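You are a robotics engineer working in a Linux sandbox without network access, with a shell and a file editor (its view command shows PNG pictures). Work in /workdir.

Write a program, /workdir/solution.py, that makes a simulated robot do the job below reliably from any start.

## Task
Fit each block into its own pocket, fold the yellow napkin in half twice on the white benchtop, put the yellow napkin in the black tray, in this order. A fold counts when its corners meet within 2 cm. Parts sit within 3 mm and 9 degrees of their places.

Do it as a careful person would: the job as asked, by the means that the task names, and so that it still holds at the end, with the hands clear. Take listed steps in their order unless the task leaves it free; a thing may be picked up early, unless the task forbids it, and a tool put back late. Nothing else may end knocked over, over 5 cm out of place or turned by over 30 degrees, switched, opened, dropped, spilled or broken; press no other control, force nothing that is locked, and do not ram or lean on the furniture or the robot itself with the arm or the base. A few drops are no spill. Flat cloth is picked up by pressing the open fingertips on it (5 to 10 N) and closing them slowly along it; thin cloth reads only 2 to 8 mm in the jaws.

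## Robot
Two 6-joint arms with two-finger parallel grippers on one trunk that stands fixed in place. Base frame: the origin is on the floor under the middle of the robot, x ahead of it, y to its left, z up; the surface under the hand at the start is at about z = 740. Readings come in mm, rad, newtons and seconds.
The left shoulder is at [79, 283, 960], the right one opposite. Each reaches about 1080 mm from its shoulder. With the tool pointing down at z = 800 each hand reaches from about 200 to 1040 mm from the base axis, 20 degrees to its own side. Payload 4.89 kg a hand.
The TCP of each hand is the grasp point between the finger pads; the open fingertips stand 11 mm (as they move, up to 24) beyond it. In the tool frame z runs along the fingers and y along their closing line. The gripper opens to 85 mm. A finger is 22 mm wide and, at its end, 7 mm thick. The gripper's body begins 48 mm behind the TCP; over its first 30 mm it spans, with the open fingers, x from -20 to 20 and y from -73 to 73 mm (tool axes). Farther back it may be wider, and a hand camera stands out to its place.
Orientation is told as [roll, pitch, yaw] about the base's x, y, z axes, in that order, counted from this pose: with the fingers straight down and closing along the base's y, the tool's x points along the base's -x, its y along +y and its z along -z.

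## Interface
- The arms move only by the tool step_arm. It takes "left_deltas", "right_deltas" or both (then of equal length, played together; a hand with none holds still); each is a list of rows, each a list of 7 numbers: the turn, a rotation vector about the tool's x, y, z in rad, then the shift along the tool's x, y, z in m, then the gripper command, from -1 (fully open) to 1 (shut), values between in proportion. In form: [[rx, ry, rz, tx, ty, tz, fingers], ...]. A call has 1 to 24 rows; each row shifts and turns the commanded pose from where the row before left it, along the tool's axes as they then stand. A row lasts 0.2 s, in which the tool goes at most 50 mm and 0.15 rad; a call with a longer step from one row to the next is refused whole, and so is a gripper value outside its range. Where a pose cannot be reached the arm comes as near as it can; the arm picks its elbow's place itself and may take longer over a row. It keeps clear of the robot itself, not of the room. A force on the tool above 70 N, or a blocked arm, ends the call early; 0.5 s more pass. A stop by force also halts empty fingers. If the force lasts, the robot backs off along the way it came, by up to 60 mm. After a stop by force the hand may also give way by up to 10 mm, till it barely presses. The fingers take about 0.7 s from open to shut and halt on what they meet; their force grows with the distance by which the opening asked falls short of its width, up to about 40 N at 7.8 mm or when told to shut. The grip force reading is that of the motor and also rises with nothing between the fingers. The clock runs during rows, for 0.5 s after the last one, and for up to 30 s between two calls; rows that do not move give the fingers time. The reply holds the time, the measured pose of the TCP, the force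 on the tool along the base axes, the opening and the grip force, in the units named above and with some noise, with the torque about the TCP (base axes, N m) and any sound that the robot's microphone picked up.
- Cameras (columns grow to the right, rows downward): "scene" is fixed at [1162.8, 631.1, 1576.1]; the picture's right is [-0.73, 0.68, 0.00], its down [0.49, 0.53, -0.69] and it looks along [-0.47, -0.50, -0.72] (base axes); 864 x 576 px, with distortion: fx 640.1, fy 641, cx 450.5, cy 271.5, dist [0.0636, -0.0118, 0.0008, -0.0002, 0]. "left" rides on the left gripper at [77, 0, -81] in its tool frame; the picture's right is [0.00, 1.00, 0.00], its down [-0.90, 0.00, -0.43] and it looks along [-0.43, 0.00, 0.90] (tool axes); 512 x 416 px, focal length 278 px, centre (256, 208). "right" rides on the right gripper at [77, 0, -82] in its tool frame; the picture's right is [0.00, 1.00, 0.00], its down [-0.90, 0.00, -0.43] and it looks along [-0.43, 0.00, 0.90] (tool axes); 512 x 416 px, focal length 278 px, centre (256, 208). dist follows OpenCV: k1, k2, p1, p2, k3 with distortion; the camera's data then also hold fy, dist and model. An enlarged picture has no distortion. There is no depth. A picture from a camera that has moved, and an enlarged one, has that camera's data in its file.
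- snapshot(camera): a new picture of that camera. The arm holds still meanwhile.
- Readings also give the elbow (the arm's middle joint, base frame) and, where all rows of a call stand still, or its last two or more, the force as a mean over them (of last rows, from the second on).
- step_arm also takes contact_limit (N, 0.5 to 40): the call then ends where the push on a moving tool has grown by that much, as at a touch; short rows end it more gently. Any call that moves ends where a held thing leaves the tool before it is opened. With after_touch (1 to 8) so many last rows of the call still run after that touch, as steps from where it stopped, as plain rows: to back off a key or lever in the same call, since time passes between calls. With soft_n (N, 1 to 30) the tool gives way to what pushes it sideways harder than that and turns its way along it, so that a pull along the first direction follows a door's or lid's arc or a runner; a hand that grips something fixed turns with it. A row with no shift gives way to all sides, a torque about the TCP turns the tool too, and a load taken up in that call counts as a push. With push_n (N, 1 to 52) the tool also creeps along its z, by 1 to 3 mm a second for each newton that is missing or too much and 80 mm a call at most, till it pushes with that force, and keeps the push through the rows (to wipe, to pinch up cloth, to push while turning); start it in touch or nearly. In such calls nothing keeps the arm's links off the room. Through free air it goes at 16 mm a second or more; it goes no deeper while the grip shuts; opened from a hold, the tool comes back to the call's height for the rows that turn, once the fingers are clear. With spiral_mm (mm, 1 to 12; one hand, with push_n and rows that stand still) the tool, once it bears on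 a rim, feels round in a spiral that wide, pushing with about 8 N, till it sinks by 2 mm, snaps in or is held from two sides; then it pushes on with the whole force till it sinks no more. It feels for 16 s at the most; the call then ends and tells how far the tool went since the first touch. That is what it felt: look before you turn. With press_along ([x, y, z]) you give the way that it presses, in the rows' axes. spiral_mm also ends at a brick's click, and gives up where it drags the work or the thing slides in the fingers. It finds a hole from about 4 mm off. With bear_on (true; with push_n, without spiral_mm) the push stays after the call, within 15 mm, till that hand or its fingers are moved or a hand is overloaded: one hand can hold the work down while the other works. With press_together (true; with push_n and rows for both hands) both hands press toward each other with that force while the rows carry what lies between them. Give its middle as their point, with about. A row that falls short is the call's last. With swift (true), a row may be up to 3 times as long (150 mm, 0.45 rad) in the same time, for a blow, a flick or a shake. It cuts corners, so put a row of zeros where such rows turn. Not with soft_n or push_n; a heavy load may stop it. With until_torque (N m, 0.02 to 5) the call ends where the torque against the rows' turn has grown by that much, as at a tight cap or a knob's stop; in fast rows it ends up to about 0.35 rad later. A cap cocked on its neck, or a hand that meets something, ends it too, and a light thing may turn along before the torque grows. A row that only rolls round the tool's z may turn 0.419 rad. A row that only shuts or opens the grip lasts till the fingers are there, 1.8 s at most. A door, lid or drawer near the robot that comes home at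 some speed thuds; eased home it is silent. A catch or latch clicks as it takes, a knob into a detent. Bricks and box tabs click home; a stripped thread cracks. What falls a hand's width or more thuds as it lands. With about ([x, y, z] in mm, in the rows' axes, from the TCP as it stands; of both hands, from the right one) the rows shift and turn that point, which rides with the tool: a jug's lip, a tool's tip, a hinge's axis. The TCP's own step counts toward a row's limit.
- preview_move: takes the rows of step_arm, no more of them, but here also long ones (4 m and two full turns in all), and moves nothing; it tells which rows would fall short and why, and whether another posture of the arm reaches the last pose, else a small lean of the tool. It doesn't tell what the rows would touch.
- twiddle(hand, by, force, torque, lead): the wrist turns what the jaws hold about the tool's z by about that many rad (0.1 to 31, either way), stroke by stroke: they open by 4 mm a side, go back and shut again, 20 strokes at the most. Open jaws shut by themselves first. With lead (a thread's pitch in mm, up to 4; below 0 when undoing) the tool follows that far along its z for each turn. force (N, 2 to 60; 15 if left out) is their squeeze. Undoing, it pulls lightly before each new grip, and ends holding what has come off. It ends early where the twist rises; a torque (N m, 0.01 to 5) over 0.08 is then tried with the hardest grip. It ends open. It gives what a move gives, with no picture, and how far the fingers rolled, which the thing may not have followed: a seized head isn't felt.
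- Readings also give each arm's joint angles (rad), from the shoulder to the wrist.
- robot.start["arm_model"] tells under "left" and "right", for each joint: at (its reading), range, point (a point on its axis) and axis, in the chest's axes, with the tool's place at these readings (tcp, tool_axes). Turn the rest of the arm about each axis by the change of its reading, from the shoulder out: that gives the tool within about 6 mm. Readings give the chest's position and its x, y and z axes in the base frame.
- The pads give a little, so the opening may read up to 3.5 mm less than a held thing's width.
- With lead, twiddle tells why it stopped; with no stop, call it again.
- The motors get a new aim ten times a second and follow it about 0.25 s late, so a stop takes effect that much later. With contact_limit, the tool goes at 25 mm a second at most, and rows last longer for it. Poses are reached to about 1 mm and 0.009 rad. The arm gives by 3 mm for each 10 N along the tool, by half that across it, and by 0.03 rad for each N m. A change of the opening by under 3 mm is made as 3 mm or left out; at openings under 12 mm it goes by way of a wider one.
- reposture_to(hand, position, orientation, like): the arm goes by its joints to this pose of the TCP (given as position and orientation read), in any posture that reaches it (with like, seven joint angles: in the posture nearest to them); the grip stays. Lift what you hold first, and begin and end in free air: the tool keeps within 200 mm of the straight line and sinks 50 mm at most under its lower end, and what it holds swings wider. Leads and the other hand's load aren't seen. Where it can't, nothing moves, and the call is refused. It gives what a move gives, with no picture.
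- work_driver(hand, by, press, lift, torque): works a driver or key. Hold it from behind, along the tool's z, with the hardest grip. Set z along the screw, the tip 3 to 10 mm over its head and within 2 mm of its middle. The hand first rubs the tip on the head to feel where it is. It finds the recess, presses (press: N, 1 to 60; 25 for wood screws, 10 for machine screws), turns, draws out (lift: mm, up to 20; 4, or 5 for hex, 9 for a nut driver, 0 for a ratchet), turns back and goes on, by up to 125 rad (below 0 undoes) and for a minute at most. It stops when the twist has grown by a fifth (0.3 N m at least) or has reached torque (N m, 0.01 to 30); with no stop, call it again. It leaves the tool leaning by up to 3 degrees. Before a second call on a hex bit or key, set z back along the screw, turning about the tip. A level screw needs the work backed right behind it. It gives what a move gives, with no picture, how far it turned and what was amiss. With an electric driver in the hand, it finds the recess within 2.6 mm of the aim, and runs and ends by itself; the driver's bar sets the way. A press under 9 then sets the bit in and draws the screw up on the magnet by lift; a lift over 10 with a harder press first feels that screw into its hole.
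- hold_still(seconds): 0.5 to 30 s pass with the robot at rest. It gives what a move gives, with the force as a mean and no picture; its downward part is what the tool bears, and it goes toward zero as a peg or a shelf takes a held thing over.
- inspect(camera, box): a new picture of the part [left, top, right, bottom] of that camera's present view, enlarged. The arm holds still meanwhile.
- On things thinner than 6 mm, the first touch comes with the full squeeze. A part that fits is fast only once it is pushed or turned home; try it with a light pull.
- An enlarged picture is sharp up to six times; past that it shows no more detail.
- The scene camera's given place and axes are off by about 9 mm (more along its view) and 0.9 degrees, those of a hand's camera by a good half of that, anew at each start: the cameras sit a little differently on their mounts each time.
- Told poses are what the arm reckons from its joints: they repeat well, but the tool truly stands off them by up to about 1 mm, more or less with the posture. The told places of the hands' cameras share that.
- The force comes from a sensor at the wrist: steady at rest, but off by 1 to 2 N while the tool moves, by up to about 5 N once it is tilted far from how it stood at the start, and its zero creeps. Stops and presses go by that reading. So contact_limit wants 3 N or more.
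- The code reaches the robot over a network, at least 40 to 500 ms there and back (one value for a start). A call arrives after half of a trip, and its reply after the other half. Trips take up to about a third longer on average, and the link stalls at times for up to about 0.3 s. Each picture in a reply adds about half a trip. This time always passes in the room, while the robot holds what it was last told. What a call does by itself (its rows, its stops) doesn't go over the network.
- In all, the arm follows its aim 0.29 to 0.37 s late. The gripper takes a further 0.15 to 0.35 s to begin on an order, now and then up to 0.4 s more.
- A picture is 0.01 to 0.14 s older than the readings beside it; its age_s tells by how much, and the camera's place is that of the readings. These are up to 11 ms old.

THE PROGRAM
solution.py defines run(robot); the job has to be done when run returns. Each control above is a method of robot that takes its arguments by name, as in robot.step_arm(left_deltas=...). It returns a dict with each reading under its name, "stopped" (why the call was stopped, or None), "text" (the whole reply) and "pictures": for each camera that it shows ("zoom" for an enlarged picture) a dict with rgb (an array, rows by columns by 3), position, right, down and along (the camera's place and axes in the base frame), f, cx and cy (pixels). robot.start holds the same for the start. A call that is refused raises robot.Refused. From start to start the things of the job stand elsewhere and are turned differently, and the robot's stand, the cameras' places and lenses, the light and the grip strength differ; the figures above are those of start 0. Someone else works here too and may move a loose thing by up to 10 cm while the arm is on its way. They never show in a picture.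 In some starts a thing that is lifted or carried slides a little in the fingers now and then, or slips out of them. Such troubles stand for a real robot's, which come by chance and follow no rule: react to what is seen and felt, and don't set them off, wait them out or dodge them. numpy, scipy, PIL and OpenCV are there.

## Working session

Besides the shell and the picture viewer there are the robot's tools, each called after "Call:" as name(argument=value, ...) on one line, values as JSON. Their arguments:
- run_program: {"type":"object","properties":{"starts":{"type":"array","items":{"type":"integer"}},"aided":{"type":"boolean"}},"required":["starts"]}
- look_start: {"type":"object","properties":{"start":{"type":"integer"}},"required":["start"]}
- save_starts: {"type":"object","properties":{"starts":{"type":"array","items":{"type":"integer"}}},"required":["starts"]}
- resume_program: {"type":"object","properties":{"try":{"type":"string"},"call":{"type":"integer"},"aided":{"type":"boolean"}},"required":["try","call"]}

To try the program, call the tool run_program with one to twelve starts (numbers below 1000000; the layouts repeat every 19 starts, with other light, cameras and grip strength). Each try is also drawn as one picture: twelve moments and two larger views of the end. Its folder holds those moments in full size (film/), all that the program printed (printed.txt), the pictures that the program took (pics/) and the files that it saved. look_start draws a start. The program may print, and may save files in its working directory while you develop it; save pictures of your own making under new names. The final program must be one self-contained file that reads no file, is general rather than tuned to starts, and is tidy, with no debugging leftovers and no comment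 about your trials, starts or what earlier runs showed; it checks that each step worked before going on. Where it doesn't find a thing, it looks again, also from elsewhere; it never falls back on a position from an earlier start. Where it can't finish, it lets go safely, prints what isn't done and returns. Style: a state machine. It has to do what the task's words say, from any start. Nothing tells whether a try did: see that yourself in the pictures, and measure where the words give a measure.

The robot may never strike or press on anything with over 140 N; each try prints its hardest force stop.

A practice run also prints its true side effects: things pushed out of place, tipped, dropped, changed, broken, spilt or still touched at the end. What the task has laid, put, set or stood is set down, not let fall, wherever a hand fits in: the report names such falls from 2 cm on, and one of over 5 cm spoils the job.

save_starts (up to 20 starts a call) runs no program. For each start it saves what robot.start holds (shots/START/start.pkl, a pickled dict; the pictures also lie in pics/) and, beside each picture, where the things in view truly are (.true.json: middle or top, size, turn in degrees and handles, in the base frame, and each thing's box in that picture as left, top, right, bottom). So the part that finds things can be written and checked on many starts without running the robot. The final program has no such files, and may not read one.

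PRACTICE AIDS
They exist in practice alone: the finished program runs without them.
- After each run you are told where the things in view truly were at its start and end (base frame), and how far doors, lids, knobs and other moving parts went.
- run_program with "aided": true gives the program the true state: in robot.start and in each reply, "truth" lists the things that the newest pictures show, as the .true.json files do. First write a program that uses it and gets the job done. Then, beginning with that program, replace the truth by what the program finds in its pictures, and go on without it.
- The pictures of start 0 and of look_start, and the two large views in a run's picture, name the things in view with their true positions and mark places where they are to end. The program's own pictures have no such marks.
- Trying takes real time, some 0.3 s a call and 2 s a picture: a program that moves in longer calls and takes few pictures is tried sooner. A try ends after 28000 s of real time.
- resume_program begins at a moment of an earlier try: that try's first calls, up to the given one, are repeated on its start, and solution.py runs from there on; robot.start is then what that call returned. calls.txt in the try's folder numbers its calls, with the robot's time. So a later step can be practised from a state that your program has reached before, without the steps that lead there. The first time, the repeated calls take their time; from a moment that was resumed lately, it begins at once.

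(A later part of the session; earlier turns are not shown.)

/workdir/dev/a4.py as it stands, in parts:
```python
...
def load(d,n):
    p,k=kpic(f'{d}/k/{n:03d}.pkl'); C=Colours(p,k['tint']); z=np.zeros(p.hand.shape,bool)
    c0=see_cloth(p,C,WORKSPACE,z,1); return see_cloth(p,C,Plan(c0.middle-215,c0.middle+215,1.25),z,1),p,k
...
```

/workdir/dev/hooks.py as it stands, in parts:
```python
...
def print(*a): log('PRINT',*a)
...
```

```bash
cd /workdir && cat src/p5_napkin_sight.py
```

```text
# ---------------------------------------------------------------- seeing the tray and the bench

TRAY_HALF = 120.0
TRAY_HEIGHT = 30.0
TRAY_FLOOR = 4.0
TRAY_OUTLINE = quad(TRAY_HALF, TRAY_HALF, TRAY_HALF)
TRAY_POINTS = np.vstack([at_height(np.linspace(a, b, 48), z) for z in (8, 19, TRAY_HEIGHT)
                         for a, b in zip(TRAY_OUTLINE, np.roll(TRAY_OUTLINE, -1, 0))])
TRAY = namedtuple("Solid", "corners")(np.vstack([at_height(TRAY_OUTLINE, TRAY_HEIGHT), at_height(grown(TRAY_OUTLINE, -4), 0)]))


def spot_tray(picture, colours):
    """The frame at the middle of the tray's underside, from a dark square in a lighter surround; None if
    there is none in view."""
    dark = colours.bright < 0.42 * np.percentile(colours.bright, 95)
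    layer = WORKSPACE.draw(picture, np.where(dark, 1, -1), BENCH_Z + 0.7 * TRAY_HEIGHT)
    offsets = Plan((-216, -216), (217, 217), WORKSPACE.cell).places
    best = (1.4, None)
    for yaw in np.radians(np.arange(-45, 45, 3)):
        out = np.abs(offsets @ turn(yaw)[:2, :2]).max(-1) - TRAY_HALF
        inner, outer = (out <= 0) & (out > -60), (out > 0) & (out < 28)
        score = cv2.filter2D(layer, -1, inner / inner.sum() - outer / outer.sum(), borderType=cv2.BORDER_CONSTANT)
        if score.max() > best[0]:
            best = (score.max(), Frame(at_height(WORKSPACE.places.reshape(-1, 2)[score.argmax()], BENCH_Z), turn(yaw)))
    return best[1]


def track_tray(picture, colours, last, hidden=None):
    """The tray's exact frame, from where it last stood or else from a search of the picture."""
    for guess in (last, spot_tray(picture, colours)):
        if guess is not None:
            fit = fit_block(picture, TRAY, guess, on_level(8, 0.05), (12, 8, 5, 3), hidden)
            if fit.support > 0.5 and fit.error < 1.5:
                return fit.frame
    return None


def bench_edge(picture, colours, axis=0):
    """The x (axis 0) or y (axis 1) at which the white benchtop begins; None if that edge is not in view."""
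    bright, pale = (WORKSPACE.draw(picture, image).swapaxes(0, axis)
                    for image in (colours.bright / np.percentile(colours.bright, 95), colours.bench()))
    first = ((pale > 0.5) & (bright > 0.45)).argmax(0)
    before = bright[np.maximum(first - 5, 0), np.arange(len(first))]
    rows = first[(first > 5) & (before > 0) & (before < 0.3)]
    votes = np.convolve(np.bincount(rows, minlength=8), np.ones(7), "same")
    if votes.max() < (75, 40)[axis]:
        return None
    return float(WORKSPACE.low[axis] + WORKSPACE.cell * (np.median(rows[np.abs(rows - votes.argmax()) <= 4]) - 0.5))


# ---------------------------------------------------------------- seeing the napkin

NAPKIN_SIDE = 340.0
NAPKIN_HUE = 46.0
PLAID_PITCH = 34.0
PLAID_STRIPE = 10.0
OUTLINE_STEP = 2.5
FLAT_SIDE = 335.0

Hem = namedtuple("Hem", "points span cornered")
Slack = namedtuple("Slack", "amount ends way")


def yellowness(colours):
    """Saturation in the napkin's hue; shading leaves it alone."""
    off = np.abs((colours.hue - NAPKIN_HUE + 180) % 360 - 180)
    lit = np.clip(colours.bright / np.percentile(colours.bright, 95) * (1 + 2 * colours.saturation) * 8 - 2.4, 0, 1)
    return np.float32(colours.saturation * lit * np.clip((17 + 0.9 / (colours.saturation + 0.01) - off) / 5, 0, 1))


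def signed_area(polygon):
    return float((left_of(polygon) * np.roll(polygon, -1, 0)).sum() / 2)


def resampled(loop, step):
    loop = np.vstack([loop, loop[:1]])
    run = np.r_[0, np.cumsum(length(np.diff(loop, axis=0)))]
    return np.column_stack([np.interp(np.arange(0, run[-1], step), run, c) for c in loop.T])


def stretches(flags):
    """The index ranges in which a closed chain of flags is set."""
    shift = int(np.argmin(flags))
    labels, count = ndimage.label(np.roll(flags, -shift))
    return [np.flatnonzero(labels == k + 1) + shift for k in range(count)]


def see_cloth(picture, colours, plan, excluded, layers):
    """The napkin in a picture, taken to lie so many layers thick; or None."""
    level = BENCH_Z + 1 + 2 * layers
    yellow = plan.draw(picture, yellowness(colours) * ~excluded, level)
    near = cv2.dilate(yellow, disc(4 / plan.cell))
    mask = morph(yellow > np.maximum(0.05, 0.3 * near), cv2.MORPH_CLOSE, 10 / plan.cell)
    for part in blobs(morph(mask, cv2.MORPH_OPEN, 2 / plan.cell), 6000 / plan.cell ** 2):
        if np.percentile(yellow[part], 85) > 0.3:
            return Cloth(plan, yellow, plan.draw(picture, colours.red, level), ndimage.binary_fill_holes(part))
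    return None


class Cloth:
    """The napkin as a picture shows it from above: its outline (anticlockwise), area and free hems.
    The plaid shows in `yellow` and the shading in `red`, which is zero where the picture shows nothing."""

    def __init__(self, plan, yellow, red, mask):
        self.plan, self.yellow, self.red, self.mask = plan, yellow, red, mask
        contour = max(cv2.findContours(np.uint8(mask), cv2.RETR_EXTERNAL, cv2.CHAIN_APPROX_NONE)[0], key=len)
        loop = ndimage.gaussian_filter1d(plan.place(contour[:, 0]), 1.5, axis=0, mode="wrap")
        self.outline = resampled(loop if signed_area(loop) > 0 else loop[::-1], OUTLINE_STEP)
        self.area = signed_area(self.outline)
        self.middle = (self.outline.min(0) + self.outline.max(0)) / 2
        self.whole = bool(plan.read(plan.room(red > 0), self.outline).min() > 4 + plan.cell)
        self.depth = plan.room(mask)
        self.hems = self.find_hems()

    def bends(self, reach):
        """The angle by which the outline turns at each point, over so many points either way."""
        before = self.outline - np.roll(self.outline, reach, 0)
        after = np.roll(self.outline, -reach, 0) - self.outline
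        return np.arctan2((left_of(before) * after).sum(1), (before * after).sum(1))

    def furrows(self):
        """The area of the dark lines that flaps and pleats draw on the cloth."""
        dark = self.red < 0.8 * cv2.morphologyEx(self.red, cv2.MORPH_CLOSE, disc(10 / self.plan.cell))
        return (dark & (self.depth > 20)).sum() * self.plan.cell ** 2

    def hem_scores(self):
        """How well the plaid inside each point of the outline matches that of a hem, for the hems that
        end in a yellow band and for those that end in a pale one."""
        reach = int(0.5 * PLAID_PITCH / OUTLINE_STEP)
        chain = np.stack([np.roll(self.outline, -k, 0) for k in range(-reach, reach + 1)], 1)
        tangent = unit(chain[:, -1] - chain[:, 0])
        depths = np.arange(4.0, 46.0, 1.5)
        along = np.linspace(-0.5, 0.5, 12, endpoint=False) * PLAID_PITCH
        grid = (chain.mean(1)[:, None, None] + depths[:, None, None] * left_of(tangent)[:, None, None]
                + along[:, None] * tangent[:, None, None])
        profile = self.plan.read(self.yellow, grid).mean(2)
        inside = self.plan.read(self.mask, grid).mean((1, 2)) > 0.93
        swing = profile.std(1) / np.maximum(profile.mean(1), 0.05)
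        profile = unit(profile - profile.mean(1, keepdims=True))
        scores = []
        for stripe_at in (PLAID_PITCH - PLAID_STRIPE / 2, PLAID_STRIPE / 2):
            each = []
            for shift in (-2.5, 0, 2.5):
                off = np.abs((depths - stripe_at - shift + PLAID_PITCH / 2) % PLAID_PITCH - PLAID_PITCH / 2)
                template = np.clip((off - PLAID_STRIPE / 2) / 5, -0.5, 0.5)
                each.append(profile @ unit(template - template.mean()))
            scores.append(np.max(each, 0) * inside * np.clip(swing / 0.22, 0, 1))
        return scores

    def find_hems(self):
        hems = []
        count = len(self.outline)
        for score in self.hem_scores():
            good = (ndimage.median_filter(score, 5, mode="wrap") > 0.75) & (np.abs(self.bends(7)) < 0.6)
            for run in stretches(good):
                if len(run) * OUTLINE_STEP >= 25:
                    (first, starts), (last, ends) = self.hem_end(run[::-1]), self.hem_end(run)
                    points = self.outline[np.arange(first, last + 1) % count]
                    hems.append(Hem(points, OUTLINE_STEP * (len(points) - 1), (starts, ends)))
        return sorted(hems, key=lambda hem: -hem.span)

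    def hem_end(self, run):
        """Follows a hem on for as long as it keeps straight; tells where it ends, and whether in a corner."""
        count, way = len(self.outline), int(np.sign(run[-1] - run[0]))
        last = self.outline[run[-min(len(run), 16):] % count]
        tangent = unit(last[-1] - last[0])
        inward = way * left_of(tangent)
        end = run[-1]
        while abs(end - run[-1]) < 14 and abs((self.outline[(end + way) % count] - last.mean(0)) @ inward) < 3.5:
            end += way
        onward = unit(self.outline[(end + 14 * way) % count] - self.outline[(end + 2 * way) % count])
        return end, bool(onward @ inward > 0.93)

    def rectangle(self):
        """The corners (anticlockwise) of the four-sided figure that runs along most of the outline."""
        corners = cv2.boxPoints(cv2.minAreaRect(np.float32(self.outline))).astype(float)
        corners = corners if signed_area(corners) > 0 else corners[::-1]
        for tolerance in (25, 10, 5):
            lines = []
            for a, b in zip(corners, np.roll(corners, -1, 0)):
                along, off = (self.outline - a) @ unit(b - a), (self.outline - a) @ left_of(unit(b - a))
                near = (np.abs(off) < tolerance) & (along > 10) & (along < length(b - a) - 10)
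                if near.sum() < 10:
                    return corners
                vx, vy, x, y = cv2.fitLine(np.float32(self.outline[near]), cv2.DIST_HUBER, 0, 0.01, 0.01).ravel()
                lines.append(np.cross((x, y, 1), (x + vx, y + vy, 1)))
            meets = np.cross(np.roll(lines, 1, 0), lines)
            corners = meets[:, :2] / meets[:, 2:]
        return corners

    def misfit(self, corners):
        """How far the outline strays from a figure at the worst, and how far it keeps from its corners."""
        return max(np.abs(outside_by(corners, self.outline)).max(), length(self.outline[:, None] - corners).min(0).max() / 1.4)

    def rim(self, point, way):
        """The last place on the cloth along a line through a point; the point itself if the line misses the cloth."""
        line = point + np.arange(-1.5 * NAPKIN_SIDE, 1.5 * NAPKIN_SIDE, 0.5)[:, None] * way
        on_cloth = line[self.plan.read(self.mask, line) > 0.5]
        return on_cloth[-1] if len(on_cloth) else point

    def end(self, point, way):
        """The middle of the edge at which a folded napkin ends along a way from a point."""
        for _ in range(2):
            across, inside = left_of(way), self.rim(point, way) - 30 * way
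            point = (self.rim(inside, across) + self.rim(inside, -across)) / 2
            rims = np.array([self.rim(point + offset * across, way) for offset in (-64, -48, -32, 32, 48, 64)])
            way = left_of(unit(rims[:3].mean(0) - rims[3:].mean(0)))
        return rims.mean(0)

    def plaid_drift(self, places, way):
        """How far along a way the stripes that cross it drift from the first of some places to the last."""
        run = np.linspace(-1.5, 1.5, 41) * PLAID_PITCH
        band = np.linspace(-0.5, 0.5, 12, endpoint=False)[:, None] * PLAID_PITCH * left_of(way)
        profiles = self.plan.read(self.yellow, places[:, None, None] + run[:, None, None] * way + band).mean(2)
        window = np.hanning(len(run))
        profiles = profiles - (profiles @ window)[:, None] / window.sum()
        phase = np.unwrap(np.angle(profiles @ (window * np.exp(2j * np.pi * run / PLAID_PITCH))))
        return (phase[-1] - phase[0]) * PLAID_PITCH / (2 * np.pi)

    def thread(self, point, way):
        """Places on a line from rim to rim, and the length of cloth up to each, counted from the middle of a pale stripe."""
        start = self.rim(point, -way)
        run = np.arange(0, max(length(self.rim(point, way) - start), 2.0))
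        places = start + run[:, None] * way
        band = np.linspace(-0.5, 0.5, 12, endpoint=False)[:, None] * PLAID_PITCH * left_of(way)
        profile = self.plan.read(self.yellow, places[:, None] + band).mean(1)
        wave = (ndimage.uniform_filter1d(profile, int(PLAID_PITCH)) - profile) * np.exp(-2j * np.pi * run / PLAID_PITCH)
        phase = np.unwrap(np.angle(ndimage.gaussian_filter1d(wave, 16, mode="constant")))
        trusted = np.clip(run, min(45, run[-1] / 2), max(run[-1] - 45, run[-1] / 2))
        return places, run + PLAID_PITCH * np.interp(trusted, run, phase) / (2 * np.pi)


class Weave:
    """Parallel lines across the napkin, with the length of cloth from the hem at their
    start to each of their places, as the plaid tells it. Of two opposite hems one is pale. `lacks` is
    the cloth that is missing at each line's start and end."""

    def __init__(self, cloth, points, way):
        self.places, counts = zip(*(cloth.thread(point, way) for point in points))
        readings = []
        for pale in (True, False):
            lengths = [count + (0.5 if pale else -0.5) * PLAID_STRIPE for count in counts]
            lengths = [own - PLAID_PITCH * np.floor((own[0] + 8) / PLAID_PITCH) for own in lengths]
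            lacks = np.array([(own[0], NAPKIN_SIDE - own[-1]) for own in lengths])
            readings.append((np.abs(lacks[:, 0] - 1).sum(), lengths, lacks))
        _, self.lengths, self.lacks = min(readings, key=lambda reading: reading[0])

    def place(self, line, cloth_length):
        return self.places[line][np.abs(self.lengths[line] - cloth_length).argmin()]


class Sheet:
    """The napkin as a four-sided figure; side k runs anticlockwise from corner k."""

    def __init__(self, cloth):
        self.cloth = cloth
        self.corners = cloth.rectangle()
        self.sides = np.roll(self.corners, -1, 0) - self.corners
        self.middle = self.corners.mean(0)
        self.misfit = cloth.misfit(self.corners)

    def way(self, side):
        return unit(self.sides[side % 4] - self.sides[(side + 2) % 4])

    def outward(self, side):
        return -left_of(self.way(side))

    def side_facing(self, direction):
        return max(range(4), key=lambda side: self.outward(side) @ direction)

    def end(self, direction):
        """The frame at the middle of the edge that faces most nearly in a direction, with its x pointing outward."""
        way = self.outward(self.side_facing(direction))
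        near, far = (self.cloth.end(self.middle, sign * way) for sign in (-1, 1))
        return Frame(at_height(far, BENCH_Z), turn(heading(far - near)))

    def mismatch(self, hems):
        """By how much the corners of a halved napkin miss each other. The hidden half mirrors the one on top,
        so that is twice as much as the plaid slants against the crease; `hems` is the side opposite to it."""
        along = -unit(self.sides[(hems + 2) % 4])
        across = left_of(along)
        slid = np.mean([self.cloth.plaid_drift(self.middle + run * along + np.linspace(62, -62, 4)[:, None] * across, along)
                        for run in (-112, 112)])
        turned = self.cloth.plaid_drift(self.middle + 25 * across + np.linspace(-145, 145, 6)[:, None] * along, across)
        return 2 * np.hypot(slid * NAPKIN_SIDE / 2 / 124, turned * NAPKIN_SIDE / 290)

    def measures(self, along, across, tolerance, side=0, skew=0.12):
        """Whether the figure is a rectangle of this size."""
        sides = np.roll(self.sides, -side, 0)
        square = np.abs((unit(sides) * np.roll(unit(sides), 1, 0)).sum(1)).max() < skew
        return square and (np.abs(length(sides).reshape(2, 2) - (along, across)) < tolerance).all()

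    def nearly_flat(self):
        """Whether no more than pleats or flaps at its edges keep the napkin from lying open."""
        return (self.cloth.area > 0.66 * NAPKIN_SIDE ** 2 and self.misfit < 28 and self.measures(292, 292, 58, skew=0.2)
                and any(hem.span > 200 and any(hem.cornered) for hem in self.cloth.hems))

    def weave(self, side, lines):
        """Lines that run along a side, from near it to near the opposite one."""
        first, last = (self.corners[k % 4] + self.sides[k % 4] / 2 for k in (side, side + 2))
        inset = 24 * unit(last - first)
        return Weave(self.cloth, np.linspace(first + inset, last - inset, lines), self.way(side))

    def open_from(self, side):
        """The weave along a side if the napkin lies smooth from the hem at that side's start to beyond
        its middle, and no more than a pleat's worth is missing at the far end; else None."""
        if not self.measures(NAPKIN_SIDE - 40, NAPKIN_SIDE - 6, (50, 22), side):
            return None
        along, across = self.weave(side, 5), self.weave(side - 1, 7).lacks[:5]
        smooth = np.abs(along.lacks[:, 0]).max() < 12 and np.abs(np.median(along.lacks[:, 0])) < 6
        return along if smooth and np.abs(across).max() < 12 and along.lacks[:, 1].max() < 95 else None

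    def slacks(self):
        """By how much each edge, and then each diagonal, is shorter than on a flat, square napkin, with places at its ends."""
        edges, diagonals = [], []
        for corner, side in zip(self.corners, self.sides):
            way = unit(side)
            a, b = (self.cloth.rim(corner + side / 2 + 20 * left_of(way), end * way) for end in (-1, 1))
            edges.append(Slack(FLAT_SIDE - length(b - a), np.array([a + 14 * way, b - 14 * way]), way))
        lines = self.corners[2:] - self.corners[:2]
        for corner, line, other in zip(self.corners, lines, lines[::-1]):
            inset = 35 * unit(line)
            diagonals.append(Slack((length(other) - length(line)) / np.sqrt(2), np.array([corner + inset, corner + line - inset]), unit(line)))
        return edges, diagonals

    def fold_ends(self, weave):
        """Places just inside the two ends of the line across a weave that has half of the cloth before it."""
        ends = [weave.place(line, NAPKIN_SIDE / 2) for line in (0, -1)]
        out = unit(ends[0] - ends[1])
        return [self.cloth.rim(end, way) - 17 * way for end, way in zip(ends, (out, -out))]
```

```bash
cd /workdir && cat dev/q2.py; cat dev/hooks.py; cat dev/b1.py; cat dev/w4.py; cat dev/resume521.py; cat dev/tail.py; cat mk.sh
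```

```text
exec(open('dev/common.py').read())
for d in sorted(glob.glob('runs/081_start*')):
    out=[]
    for f in sorted(glob.glob(d+'/k/*.pkl'))[:400]:
        k=pickle.load(open(f,'rb'))
        if k['camera']=='left' and (k['tag'] in('survey','check_tray') and k['reply']['left_position'][1]<100):
            p,k=kpic(f); out.append((k['tag'][:2],int(k['reply']['left_position'][1]),bench_edge(p,Colours(p,k['tint']),1)))
            T=k['T']
    print(d[-2:],T['white benchtop']['top'][1]-500 if 'white benchtop' in T else None,[o for o in out if o[2] or o[1]<-100])
# ---- dev hooks
import builtins as _b, traceback as _tbk, pickle as _pk, time as _time, os as _os
_LOG=open('log.txt','w'); _T0=_time.time(); _N=[0]; _TRUTH={}; _NOW=[0.0]
def log(*a):
    _b.print('[%d %.0fs/%.0f]'%(_N[0],_NOW[0],_time.time()-_T0),*[np.round(x,2).tolist() if isinstance(x,(np.ndarray,float,np.floating)) else x for x in a],file=_LOG,flush=True)
def _note(r):
    for t in r.get('truth',[]) or []: _TRUTH[t['name']]=t
_call=Rig.call
def _logged(self,control,**kw):
    _N[0]+=1
    r=_call(self,control,**kw); _note(r); _NOW[0]=r.get('t') or _NOW[0]
    if control not in('snapshot','inspect'):
        arms=[a for a in self.arms if a.name+'_deltas' in kw]
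        extra=[l for l in r['text'].split('\n') if not l.startswith(('t:','left_','right_','chest','left joints','right joints'))]
        log(' ',control,max([len(v) for k,v in kw.items() if k.endswith('deltas')]+[0]),{k:v for k,v in kw.items() if not k.endswith('deltas')} or '',
            *['%s p%s a%s f%s t%.2f w%.1f'%(a.name[0],a.pose.p.tolist(),tool_angles(a.pose).round(3).tolist(),a.force.round(1).tolist(),a.torque[0],a.opening) for a in arms],*[e[:200] for e in extra])
    else:
        name=list(r['pictures'])[0]; d=dict(r['pictures'][name]); 
        d['rgb']=cv2.imencode('.png',d['rgb'])[1]
        _os.makedirs('k',exist_ok=True)
        _pk.dump(dict(data=d,camera=kw['camera'],truth=r.get('truth'),reply={k:v for k,v in self.reply.items() if k not in('pictures','text','truth')},
                      fix={a.name:(a.fix.p,a.fix.R) for a in self.arms},mount={a.name:(a.mount.p,a.mount.R) for a in self.arms},tag=_TAG[0],tint=_SC[0].tints.get(kw['camera']) if _SC[0] else None),open('k/%03d.pkl'%_N[0],'wb'))
        log('  pic',kw['camera'],_TAG[0])
    return r
_TAG=['']
Rig.call=_logged
_init=Rig.__init__
def _init2(self,robot):
    _init(self,robot); _note(robot.start); log('begin',_time.strftime('%H:%M:%S'))
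Rig.__init__=_init2
def print(*a): log('PRINT',*a)
def _tb(sh):
    t=_TRUTH.get(sh.name+' block')
    if not t: return None
    R=turn(np.radians(t['yaw'])); c=(sh.section.max(0)+sh.section.min(0))/2
    return Frame(np.array(t['centre'])-R@at_height(c,0),R)
_SC=[None]
def _wrapstate(name):
    f=getattr(Job,name)
    def g(self):
        _SC[0]=self.scene; _TAG[0]=name; h=self.block_hand
        log('STATE',name,h.shape.name if h.shape and 'block' in name else '')
        r=f(self)
        if name=='choose_block' and r is State.TAKE_BLOCK: log('GRIP',h.shape.name,'pocket' if h.for_pocket else 'STAGE','w',h.grip.width,'cost',h.grip.cost,np.degrees(tool_angles(h.grip.hold)).round())
        if name=='find_blocks': log('FOUND',len(self.scene.seated),{s.name[:4]:(round(float(length(f.p-_tb(s).p)),1) if _tb(s) else '?') for s,f in self.scene.loose.items()})
        return r
    setattr(Job,name,g)
for _s in State:
    if hasattr(Job,_s.name.lower()): _wrapstate(_s.name.lower())
_ch=BlockHand.check_hold
def _ch2(self,p,c):
    e=self.held(); old=self.hold; _ch(self,p,c); t=_tb(self.shape)
    log('HOLD',self.shape.name,'CHANGED' if self.hold is not old else 'kept','now-exp',self.held().p-e.p,np.degrees(rotvec_of(self.held().R@e.R.T)).round(),'true-exp',(t.p-e.p) if t else '',_TRUTH.get(self.shape.name+' block',{}).get('tilt'))
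BlockHand.check_hold=_ch2
_tr=Scene.track
def _tr2(self,shape,least):
    f=self.loose[shape]; r=_tr(self,shape,least); t=_tb(shape)
    log('TRACK',shape.name,least,'LOST' if r is None else 'ok','true-last',(t.p-f.p) if t else '', 'true-seen',(t.p-r.p) if t and r else ''); return r
Scene.track=_tr2
def nap(): return _TRUTH['yellow napkin']
def own(): return np.array(nap()['own_corners'])
def lognap(tag):
    n=nap(); O=own(); log('NAP',tag,np.int32(O).tolist(),'open',n['lies_open'],'top',n['top_z'])
def gaps(tag):
    O=own(); D=length(O[:,None]-O); log('GAPS',tag,np.int32(D[np.triu_indices(4,1)]).tolist(),'MAX %.0f'%D.max(),np.int32(np.round(O[1:]-O[0])).tolist() if D.max()<80 else '')
_sn=Job.see_napkin
def _sn2(self,*a):
    s=_sn(self,*a); c=s.cloth; aided='yellow napkin' in _TRUTH
    if aided: lognap(_TAG[0])
    log('CLOTH area',c.area/340**2,'sides',np.int32(length(s.sides)),'misfit %.0f'%s.misfit,'hems',[(int(h.span),sum(h.cornered)) for h in c.hems[:4]])
    try:
        if c.area>0.7*340**2: log('LACKS',[np.int32(np.round(s.weave(k,5).lacks[:,0])).tolist() for k in range(4)],[bool(s.open_from(k)) for k in range(4)])
        if _TAG[0]=='check_half':
            log('MISMATCH %.1f'%s.mismatch(s.side_facing(self.hems_way)))
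        if _TAG[0]=='check_tray': log('TRAY',np.int32(self.scene.tray.local(at_height(s.corners,740))[:,:2]).tolist(),np.int32(np.array(nap()['corners'])-[*_TRUTH['kit tray']['top'][:2],740]).tolist() if aided else '')
    except Exception as e: log('ERR',repr(e))
    if _TAG[0].startswith(('check','stow','fold_tw')):
        if aided: gaps(_TAG[0])
        O=own()[:,:2] if aided else s.corners
        if _TAG[0]=='check_half': O=s.corners
        t=_TAG[0]; _TAG[0]='s_'+t; self.rig.overview(prism(np.vstack([s.corners+25,s.corners-25]),740,770)); _TAG[0]=t
    return s
Job.see_napkin=_sn2
def glance(H,tag):
    t=_TAG[0]; _TAG[0]=tag; P=np.array([tip_of(a)[:2] for a in H.holds]); z=max(tip_of(a)[2] for a in H.holds)
    H.rig.overview(prism(np.vstack([P+90,P-90]),740,z+20)); _TAG[0]=t
    if 'yellow napkin' in _TRUTH: lognap(tag)
_pi=NapkinHands.pinch
def _pi2(self,g,*f):
    log('PINCH line %.2f cost %.2f'%(g.line-ACROSS,g.cost),*[(a.name[0],g.places[a].round().tolist(),np.round(h,2).tolist(),'corner at %.0f'%length(own()[:,:2]-g.places[a]).min() if 'yellow napkin' in _TRUTH else '') for a,h in g.holds.items()])
    try: _pi(self,g,*f)
    finally: log('PINCHED',[a.opening for a in g.holds])
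    if False:
        t=_TAG[0]; _TAG[0]='p_'+t
        for a in g.holds:
            p=tip_of(a); y=a.pose.R[:,1]; self.rig.view(a,np.array([p+70*y,p-70*y,p+UP*30,p-UP*20]))
        _TAG[0]=t
NapkinHands.pinch=_pi2
_sf=NapkinHands.take_edge
def _sf2(self,ledge,least):
    arm=self.rig.right
    try: return _sf(self,ledge,least)
    finally:
        log('FACES',arm.name,arm.opening,'pitch %.2f'%arm.pose.lean,ledge.p[:2].round())
        t=_TAG[0]; _TAG[0]='g_'+t; self.rig.view(arm); _TAG[0]=t
NapkinHands.take_edge=_sf2
_ha=NapkinHands.hang
def _ha2(self,here,start):
    _ha(self,here,start)
    if _TAG[0]!='spread': glance(self,'h_'+_TAG[0])
NapkinHands.hang=_ha2
_dt=NapkinHands.draw_taut
def _dt2(self,*s):
    r=_dt(self,*s); log('TAUT',r); return r
NapkinHands.draw_taut=_dt2

_tu=NapkinHands.tug
def _tu2(self,g,puller,by):
    log('TUG by %.0f'%by,puller.name[0],*[(a.name[0],g.places[a].round().tolist(),np.round(h,2).tolist()) for a,h in g.holds.items()]); _tu(self,g,puller,by)
NapkinHands.tug=_tu2
_sm=Job.smooth
def _sm2(self):
    log('SLACK',[[int(s.amount) for s in g] for g in self.sheet.slacks()]); return _sm(self)
Job.smooth=_sm2
_fe=Job.far_end
def _fe2(self,inland,depth):
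    f=self.sheet.end(inland); log('FAR',f.p[:2],'over',-self.ledge.local(f.carry((-depth,0,0)))[0],'yaw',f.yaw); return _fe(self,inland,depth)
Job.far_end=_fe2
LIMIT=3300
def _mx():
    O=own(); return length(O[:,None]-O).max()
def _half():
    O=own(); return min(max(length(O[0]-O[1]),length(O[2]-O[3])),max(length(O[0]-O[3]),length(O[1]-O[2])))
_c1,_c2,_c3=Job.check_half,Job.check_quarter,Job.check_tray
def c1(self):
    r=_c1(self); log('CHECK half',r.name,'%.0f'%_half()); return r
def c2(self):
    r=_c2(self); log('CHECK quarter',r.name,'%.0f'%_mx(),'fur %.0f'%self.sheet.cloth.furrows()); return r
def c3(self):
    r=_c3(self); log('CHECK tray',r.name,'%.0f'%_mx(),'fur %.0f'%self.sheet.cloth.furrows()); return r
Job.check_half,Job.check_quarter,Job.check_tray=c1,c2,c3
def _lim(name):
    f=getattr(Job,name)
    def g(self):
        if _time.time()-_T0>LIMIT: log('TIME'); VISITS_ALLOWED[State.LOOK_AT_NAPKIN]=0; return State.LOOK_AT_NAPKIN
        return f(self)
    setattr(Job,name,g)
_lim('spread'); _lim('shake_out')
_go=Rig.go
def _go2(self,paths,step=ROW_SHIFT,rest=0):
    a=self.right
    if _TAG[0]=='fold_twice' and a in paths and a.opening<14 and len(paths[a])==5:
        P=paths[a]
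        for part in [P[:2],P[2:]]:
            _go(self,{a:part},step,int(len(part)==3))
            if len(part)==2: t=_TAG[0]; _TAG[0]='t3'; c=tip_of(a)[:2]; self.overview(prism(np.array([c-(100,150),c+(170,70)]),740,880)); _TAG[0]=t
    else: _go(self,paths,step,rest)
Rig.go=_go2
def run(robot):
    global FOLD_INSET
    FOLD_INSET=[30.,45.][os_pick(2)]+os_pick(5); log('VARIANT',FOLD_INSET)
    job=resumed(robot); job.napkin_hint=np.array([700,-220.]); job.tray_shift=-36; job.hems_way=towards(np.pi)
    VISITS_ALLOWED.update({State.SHAKE_OUT:0,State.SPREAD:0,State.FIND_BLOCKS:0}); job.run(State.CHECK_HALF)
def os_pick(n): return int.from_bytes(_os.urandom(2),'big')%n
_go=Rig.go
def _go2(self,paths,step=ROW_SHIFT,rest=0):
    a=self.right
    if _TAG[0]=='fold_twice' and a in paths and a.opening<14 and len(paths[a]) in (2,5):
        P=paths[a]
        for part in ([P] if len(P)==2 else [P[:2],P[2:4],P[4:]]):
            _go(self,{a:part},step,0); t=_TAG[0]; _TAG[0]='t3'; c=np.array([_SC[0].front+60,-215]); self.overview(prism(np.array([c-(150,110),c+(170,110)]),740,880)); _TAG[0]=t
    else: _go(self,paths,step,rest)
Rig.go=_go2
_D={'model': {'left': {'at': [0.05637, 0.22811, 0.0, 1.54165, 1.77064, 1.57045, 0.0562], 'range': [[-2.96706, 2.96706], [-1.65806, 1.95477], [0.0, 0.0], [0.03491, 2.86234], [-1.15192, 4.76475], [-2.96706, 2.96706], [-3.05433, 3.05433]], 'point': [[60.0, 420.0, 0.0], [52.2, 282.2, 0.0], [52.2, 282.2, 0.0], [155.5, 407.6, 414.0], [539.2, 386.0, 336.5], [532.1, 259.2, 336.5], [632.0, 253.5, 236.6]], 'axis': [[0.0, 0.0, -1.0], [0.0563, 0.9984, 0.0], [0.0, 0.0, 0.0], [0.0563, 0.9984, 0.0], [-0.0563, -0.9984, 0.0], [0.9984, -0.0563, 0.0009], [-0.0008, 0.0003, 1.0]], 'slides': [False, False, False, False, False, False, False], 'tcp': [632.1, 253.5, 94.6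], 'tool_axes': [[-1.0, 0.0001, -0.0008], [0.0001, 1.0, -0.0003], [0.0008, -0.0003, -1.0]]}, 'right': {'at': [-0.09495, 0.24051, 0.0, 1.71391, 1.95512, 1.57097, -0.09477], 'range': [[-2.96706, 2.96706], [-1.65806, 1.95477], [0.0, 0.0], [0.03491, 2.86234], [-1.15192, 4.76475], [-2.96706, 2.96706], [-3.05433, 3.05433]], 'point': [[60.0, -420.0, 0.0], [73.1, -282.6, 0.0], [73.1, -282.6, 0.0], [161.4, -422.6, 412.8], [523.3, -457.1, 266.0], [535.3, -330.7, 266.0], [635.0, -340.2, 166.1]], 'axis': [[0.0, 0.0, 1.0], [0.0948, 0.9955, 0.0], [0.0, 0.0, 0.0], [0.0948, 0.9955, 0.0], [-0.0948, -0.9955, 0.0], [-0.9955, 0.0948, -0.0006], [0.0006, -0.0002, -1.0]], 'slides': [False, False, False, False, False, False, False], 'tcp': [635.0, -340.2, 24.1], 'tool_axes': [[-1.0, 0.0001, -0.0006], [0.0001, 1.0, -0.0002], [0.0006, -0.0002, -1.0]]}}, 'chest': [0.1, 0.1, 960.1], 'fix': [[-3.3265528304944127, -0.7284228611250457, -0.35675427953181627], [[0.999994875993356, 0.00038769098928279105, 0.0031776851211895276], [-0.0003715248396605019, 0.9999869951134364, -0.0050864106493441735], [-0.0031796157513315363, 0.0050852039975870685, 0.9999820152102621]]], 'tints': {'scene': [1.0186335403726707, 1.0272108843537415, 0.9540000000000001], 'left': [1.0870445344129556, 1.008298755186722, 0.9054054054054054]}, 'board': [955.0, 77.0, 40.0], 'tray': [770.0, -521.0]}
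def resumed(robot):
    _pk.dump(_D,open('shim.pkl','wb'))
    class P:
        Refused=robot.Refused
        def __getattr__(s,n): return getattr(robot,n)
    p=P(); r=dict(robot.hold_still(seconds=0.5)); pics={}
    for c in ('left','right','scene'):
        q=robot.snapshot(camera=c); pics[c]=q['pictures'][c]; _note(q)
    r.update(arm_model=_D['model'],pictures=pics); r['chest position']=_D['chest']; p.start=r
    job=Job(p); S=job.scene; job.rig.left.fix=Frame(*_D['fix']); S.tints.update({k:np.array(v) for k,v in _D['tints'].items()})
    S.board=Frame([*_D['board'][:2],760],turn(np.radians(_D['board'][2]))); S.tray=Frame([*_D['tray'],740]); S.front=_D['tray'][0]-197; S.seated=set(SHAPES)
    _SC[0]=S; return job
def run(robot):
    resumed(robot).run(State.CHECK_QUARTER)
_run=run
def run(robot):
    try: _run(robot)
    except Exception as e:
        log('CRASH',_tbk.format_exc()); _b.print('CRASH',repr(e)[:80])
#!/bin/bash
cd /workdir; cat src/p*.py dev/hooks.py "$@" dev/tail.py > solution.py; python3 -m py_compile solution.py && python3 dev/smoke.py
```

```bash
cd /workdir && ls shots | tr '\n' ' '; grep -n "WORKSPACE" src/*.py | head -30; sed -n '/^class Plan/,/^class Colours/p' src/p3_sight.py; python3 - <<'E'
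import json,glob
for s in range(19):
    f=glob.glob(f'shots/{s}/pics/*scene*.true.json')
    if not f: continue
    T={t['name']:t for t in json.load(open(f[0]))} if isinstance(json.load(open(f[0])),list) else json.load(open(f[0]))
    if 'things' in T: T={t['name']:t for t in T['things']}
    b=T.get('white benchtop'); t=T.get('kit tray')
    print(s,b and (b['top'],b.get('size')),t and (t['top'],t.get('yaw')),[k for k in T if 'block' not in k and k not in('white benchtop','kit tray','yellow napkin')])
E
```

```text
0 1 10 11 12 13 14 15 16 17 18 2 3 4 5 6 7 8 9 src/p3_sight.py:252:WORKSPACE = Plan((150, -750), (1200, 750), 4.0)
src/p3_sight.py:260:        return np.pad(cv2.GaussianBlur(WORKSPACE.draw(picture, mask, top), (0, 0), blur), 32)
src/p3_sight.py:267:    rows, columns = WORKSPACE.places.shape[:2]
src/p3_sight.py:272:            i, j = np.round(turn(yaw)[:2, :2] @ place / WORKSPACE.cell).astype(int) + 32
src/p3_sight.py:275:            place = WORKSPACE.places.reshape(-1, 2)[score.argmax()]
src/p5_napkin_sight.py:16:    layer = WORKSPACE.draw(picture, np.where(dark, 1, -1), BENCH_Z + 0.7 * TRAY_HEIGHT)
src/p5_napkin_sight.py:17:    offsets = Plan((-216, -216), (217, 217), WORKSPACE.cell).places
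src/p5_napkin_sight.py:24:            best = (score.max(), Frame(at_height(WORKSPACE.places.reshape(-1, 2)[score.argmax()], BENCH_Z), turn(yaw)))
src/p5_napkin_sight.py:40:    bright, pale = (WORKSPACE.draw(picture, image).swapaxes(0, axis)
src/p5_napkin_sight.py:48:    return float(WORKSPACE.low[axis] + WORKSPACE.cell * (np.median(rows[np.abs(rows - votes.argmax()) <= 4]) - 0.5))
src/p6_survey.py:185:    def spot_napkin(self, picture, colours, plan=WORKSPACE, layers=1):
class Plan:
    """A grid on the bench, seen from above: rows run along x and columns along y."""

    def __init__(self, low, high, cell):
        self.low, self.cell = np.array(low, float), cell
        self.places = np.stack(np.meshgrid(*(np.arange(a, b, cell) for a, b in zip(low, high)), indexing="ij"), -1)

    def draw(self, picture, image, z=BENCH_Z):
        pixels = picture.pixels(at_height(self.places, z))
        values = cv2.remap(np.float32(image), np.float32(pixels), None, cv2.INTER_LINEAR)
        return values * picture.shows(pixels, 0).reshape(values.shape[:2] + (1,) * (values.ndim - 2))

    def index(self, places):
        """(column, row) of places."""
        return ((np.asarray(places, float)[..., :2] - self.low) / self.cell)[..., ::-1]

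    def place(self, indices):
        return self.low + self.cell * np.asarray(indices, float)[..., ::-1]

    def read(self, values, places):
        return sample(np.float32(values), self.index(places))

    def fill(self, polygon):
        mask = np.zeros(self.places.shape[:2], np.uint8)
        return cv2.fillPoly(mask, [np.int32(np.round(self.index(polygon) * 8))], 1, shift=3) > 0

    def room(self, free):
        """Each cell's distance from the nearest one that is not free."""
        return cv2.distanceTransform(np.pad(np.uint8(free), 1), cv2.DIST_L2, 5)[1:-1, 1:-1] * self.cell


WORKSPACE = Plan((150, -750), (1200, 750), 4.0)


def spot_board(picture, colours):
    """The board's rough frame, from the grid of its nine colours in wood; None if it isn't in view."""
    top = BENCH_Z + BOARD_HEIGHT

    def layer(mask, blur):
        return np.pad(cv2.GaussianBlur(WORKSPACE.draw(picture, mask, top), (0, 0), blur), 32)

    wood = layer(colours.wood(), 1.0)
    radius = 30 * picture.scale_at(picture.on_level(picture.size / 2, top))
    marks = [(layer(colours.of_block(s, radius), 1.5), s.cell, 1.0) for s in SHAPES]
    marks += [(wood, (x, y), 0.3) for x in (-77, -28, 28, 77) for y in (-77, -28, 28, 77)]
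    marks += [(wood, p, -0.2) for a in (-60, 0, 60) for b in (-93, 93) for p in ((a, b), (b, a))]
    rows, columns = WORKSPACE.places.shape[:2]
    best = (5.0, None)
    for yaw in np.radians(np.arange(0, 360, 4)):
        score = np.zeros((rows, columns), np.float32)
        for values, place, weight in marks:
            i, j = np.round(turn(yaw)[:2, :2] @ place / WORKSPACE.cell).astype(int) + 32
            score += weight * values[i:i + rows, j:j + columns]
        if score.max() > best[0]:
            place = WORKSPACE.places.reshape(-1, 2)[score.argmax()]
            best = (score.max(), Frame(at_height(place, top), turn(yaw)))
    return best[1]


def block_blobs(picture, colours, shape, board):
    """Patches of a block's colour and about its size, other than its empty pocket."""
    scale = picture.scale_at(picture.on_level(picture.size * (0.5, 0.35), BENCH_Z + 30))
    pocket = picture.outline_mask(board.carry(at_height(grown(shape.rim, 1.5), 0)))
    found = []
    for leniency in (1, 0, 2):
        mask = morph(colours.of_block(shape, 36 * scale, leniency), cv2.MORPH_OPEN, 1.5 * scale)
        for blob in blobs(mask, 120 * scale ** 2)[:30]:
            middle = picture.on_level(np.argwhere(blob).mean(0)[::-1], BENCH_Z + 25)
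            area = blob.sum() / picture.scale_at(middle) ** 2
            fresh = all((blob & other).sum() < 0.85 * (blob | other).sum() for other, _ in found)
            if fresh and 200 < area < 4500 and (blob & pocket).sum() < 0.8 * blob.sum() and length(middle[:2]) < 1300:
                found.append((blob, middle))
    return found


def rests_like(picture, shape, blob, level, rests):
    """Resting frames whose outline covers a patch, with their overlaps, the best first."""
    cells = np.argwhere(blob)[:, ::-1]
    shrink = min(1.0, 40 / np.sqrt(len(cells)))
    middle = cells.mean(0)
    patch = cv2.warpAffine(np.float32(blob), np.c_[np.eye(2) * shrink, 60 - middle * shrink], (120, 120))
    scored = []
    for rest in rests:
        period = 360 / shape.ways if rest.lean < 0.1 else 360
        place = at_height(picture.on_level(middle, level + rest.p[2]), level)
        for yaw in np.radians(np.arange(0, period, 8 if rest.lean < 0.1 else 12)):
            frame = Frame(place, turn(yaw)) @ rest
            moments = cv2.moments(np.float32(hull_of(picture.pixels(frame.carry(shape.corners)))))
            centroid = np.array([moments["m10"], moments["m01"]]) / moments["m00"]
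            frame = frame.shifted(picture.on_level(middle, frame.p[2]) - picture.on_level(centroid, frame.p[2]))
            outline = (hull_of(picture.pixels(frame.carry(shape.corners))) - middle) * shrink + 60
            drawn = cv2.fillConvexPoly(np.zeros((120, 120), np.uint8), np.int32(outline * 8), 1, shift=3)
            both = float((patch * drawn).sum())
            scored.append((both / (patch.sum() + drawn.sum() - both), frame))
    return sorted(scored, key=lambda entry: -entry[0])


def colour_share(picture, colours, shape, frame, hidden):
    """How fully a block's colour fills its outline, from 0 to 1."""
    inside = picture.outline_mask(frame.carry(shape.corners)) & ~hidden & ~picture.hand
    own = colours.of_block(shape, 36 * picture.scale_at(frame.p))
    return min(1.0, own[inside].mean() / 0.5) if inside.any() else 0.0


def find_block(picture, colours, shape, board, near, within, others):
    """The best fit of a block within some distance of a place, or None. It may stand or lie, on the
    bench or on the board."""
    hidden = blocks_mask(picture, {s: f for s, f in others.items()
                                   if length(f.p - picture.camera.p) < length(near - picture.camera.p)})
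    patches = [(b, m) for b, m in block_blobs(picture, colours, shape, board) if length((m - near)[:2]) < within]
    best = (0.45, None)
    for rests in (shape.rests()[:1], shape.rests()[1:]):
        for blob, middle in patches[:8]:
            on_board = np.abs(board.local(middle)[:2]).max() < BOARD_HALF
            guesses = rests_like(picture, shape, blob, BENCH_Z + BOARD_HEIGHT * on_board, rests)
            tried = []
            for overlap, frame in guesses:
                if overlap < max(0.4, guesses[0][0] - 0.1) or len(tried) == 4:
                    break
                if all(length(rotvec_of(frame.R @ other.R.T)) > 0.3 for other in tried):
                    tried.append(frame)
                    fit = fit_block(picture, shape, frame, on_level(4, 0.3), (5, 3, 1.5, 0.8), hidden)
                    merit = fit.support * colour_share(picture, colours, shape, fit.frame, hidden)
                    if merit > best[0] and fit.error < 1.0:
                        best = (merit, fit._replace(support=merit))
        if best[0] > 0.8:
            break
    return best[1]


0 ([925.0, 0.0, 740.0], [1280.0, 690.0]) ([770.0, -335.0, 744.0], -90.0) []
1 None ([620.0, -385.0, 744.0], -90.0) ['black tray']
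2 ([825.0, 0.0, 740.0], [1280.0, 690.0]) ([670.0, -335.0, 744.0], -90.0) ['black tray']
3 ([825.0, -150.0, 740.0], [1280.0, 690.0]) ([670.0, -485.0, 744.0], -90.0) ['black tray']
4 ([775.0, 0.0, 740.0], [1280.0, 690.0]) ([620.0, -335.0, 744.0], -90.0) ['black tray']
5 ([575.0, -100.0, 740.0], [1280.0, 690.0]) ([420.0, -435.0, 744.0], -90.0) []
6 ([875.0, 0.0, 740.0], [1280.0, 690.0]) ([720.0, -335.0, 744.0], -90.0) ['black tray']
7 ([825.0, -50.0, 740.0], [1280.0, 690.0]) ([670.0, -385.0, 744.0], -90.0) ['black tray']
8 ([625.0, -150.0, 740.0], [1280.0, 690.0]) ([470.0, -485.0, 744.0], -90.0) ['black tray']
9 ([775.0, 0.0, 740.0], [1280.0, 690.0]) ([620.0, -335.0, 744.0], -90.0) ['black tray']
10 ([775.0, 50.0, 740.0], [1280.0, 690.0]) ([620.0, -285.0, 744.0], -90.0) ['black tray']
11 ([925.0, 0.0, 740.0], [1280.0, 690.0]) ([770.0, -335.0, 744.0], -90.0) ['black tray']
12 ([825.0, -150.0, 740.0], [1280.0, 690.0]) ([670.0, -485.0, 744.0], -90.0) ['black tray']
13 ([725.0, 0.0, 740.0], [1280.0, 690.0]) ([570.0, -335.0, 744.0], -90.0) ['black tray']
14 ([925.0, -150.0, 740.0], [1280.0, 690.0]) ([770.0, -485.0, 744.0], -90.0) ['black tray']
15 ([925.0, -150.0, 740.0], [1280.0, 690.0]) ([770.0, -485.0, 744.0], -90.0) ['black tray']
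16 ([925.0, -50.0, 740.0], [1280.0, 690.0]) ([770.0, -385.0, 744.0], -90.0) ['black tray']
17 ([825.0, -100.0, 740.0], [1280.0, 690.0]) ([670.0, -435.0, 744.0], -90.0) ['black tray']
18 ([825.0, -100.0, 740.0], [1280.0, 690.0]) ([670.0, -435.0, 744.0], -90.0) ['black tray']
```

```bash
cd /workdir && ls shots/5/pics shots/8/pics; python3 -c "
import cv2,numpy as np,glob
a=[cv2.imread(glob.glob(f'shots/{s}/pics/*scene.png')[0]) for s in (5,8)]
cv2.imwrite('v/a.png',np.hstack(a))"
```

```text
shots/5/pics:
000_left.json
000_left.png
000_left.true.json
000_right.json
000_right.png
000_right.true.json
000_scene.json
000_scene.png
000_scene.true.json

shots/8/pics:
000_left.json
000_left.png
000_left.true.json
000_right.json
000_right.png
000_right.true.json
000_scene.json
000_scene.png
000_scene.true.json
```

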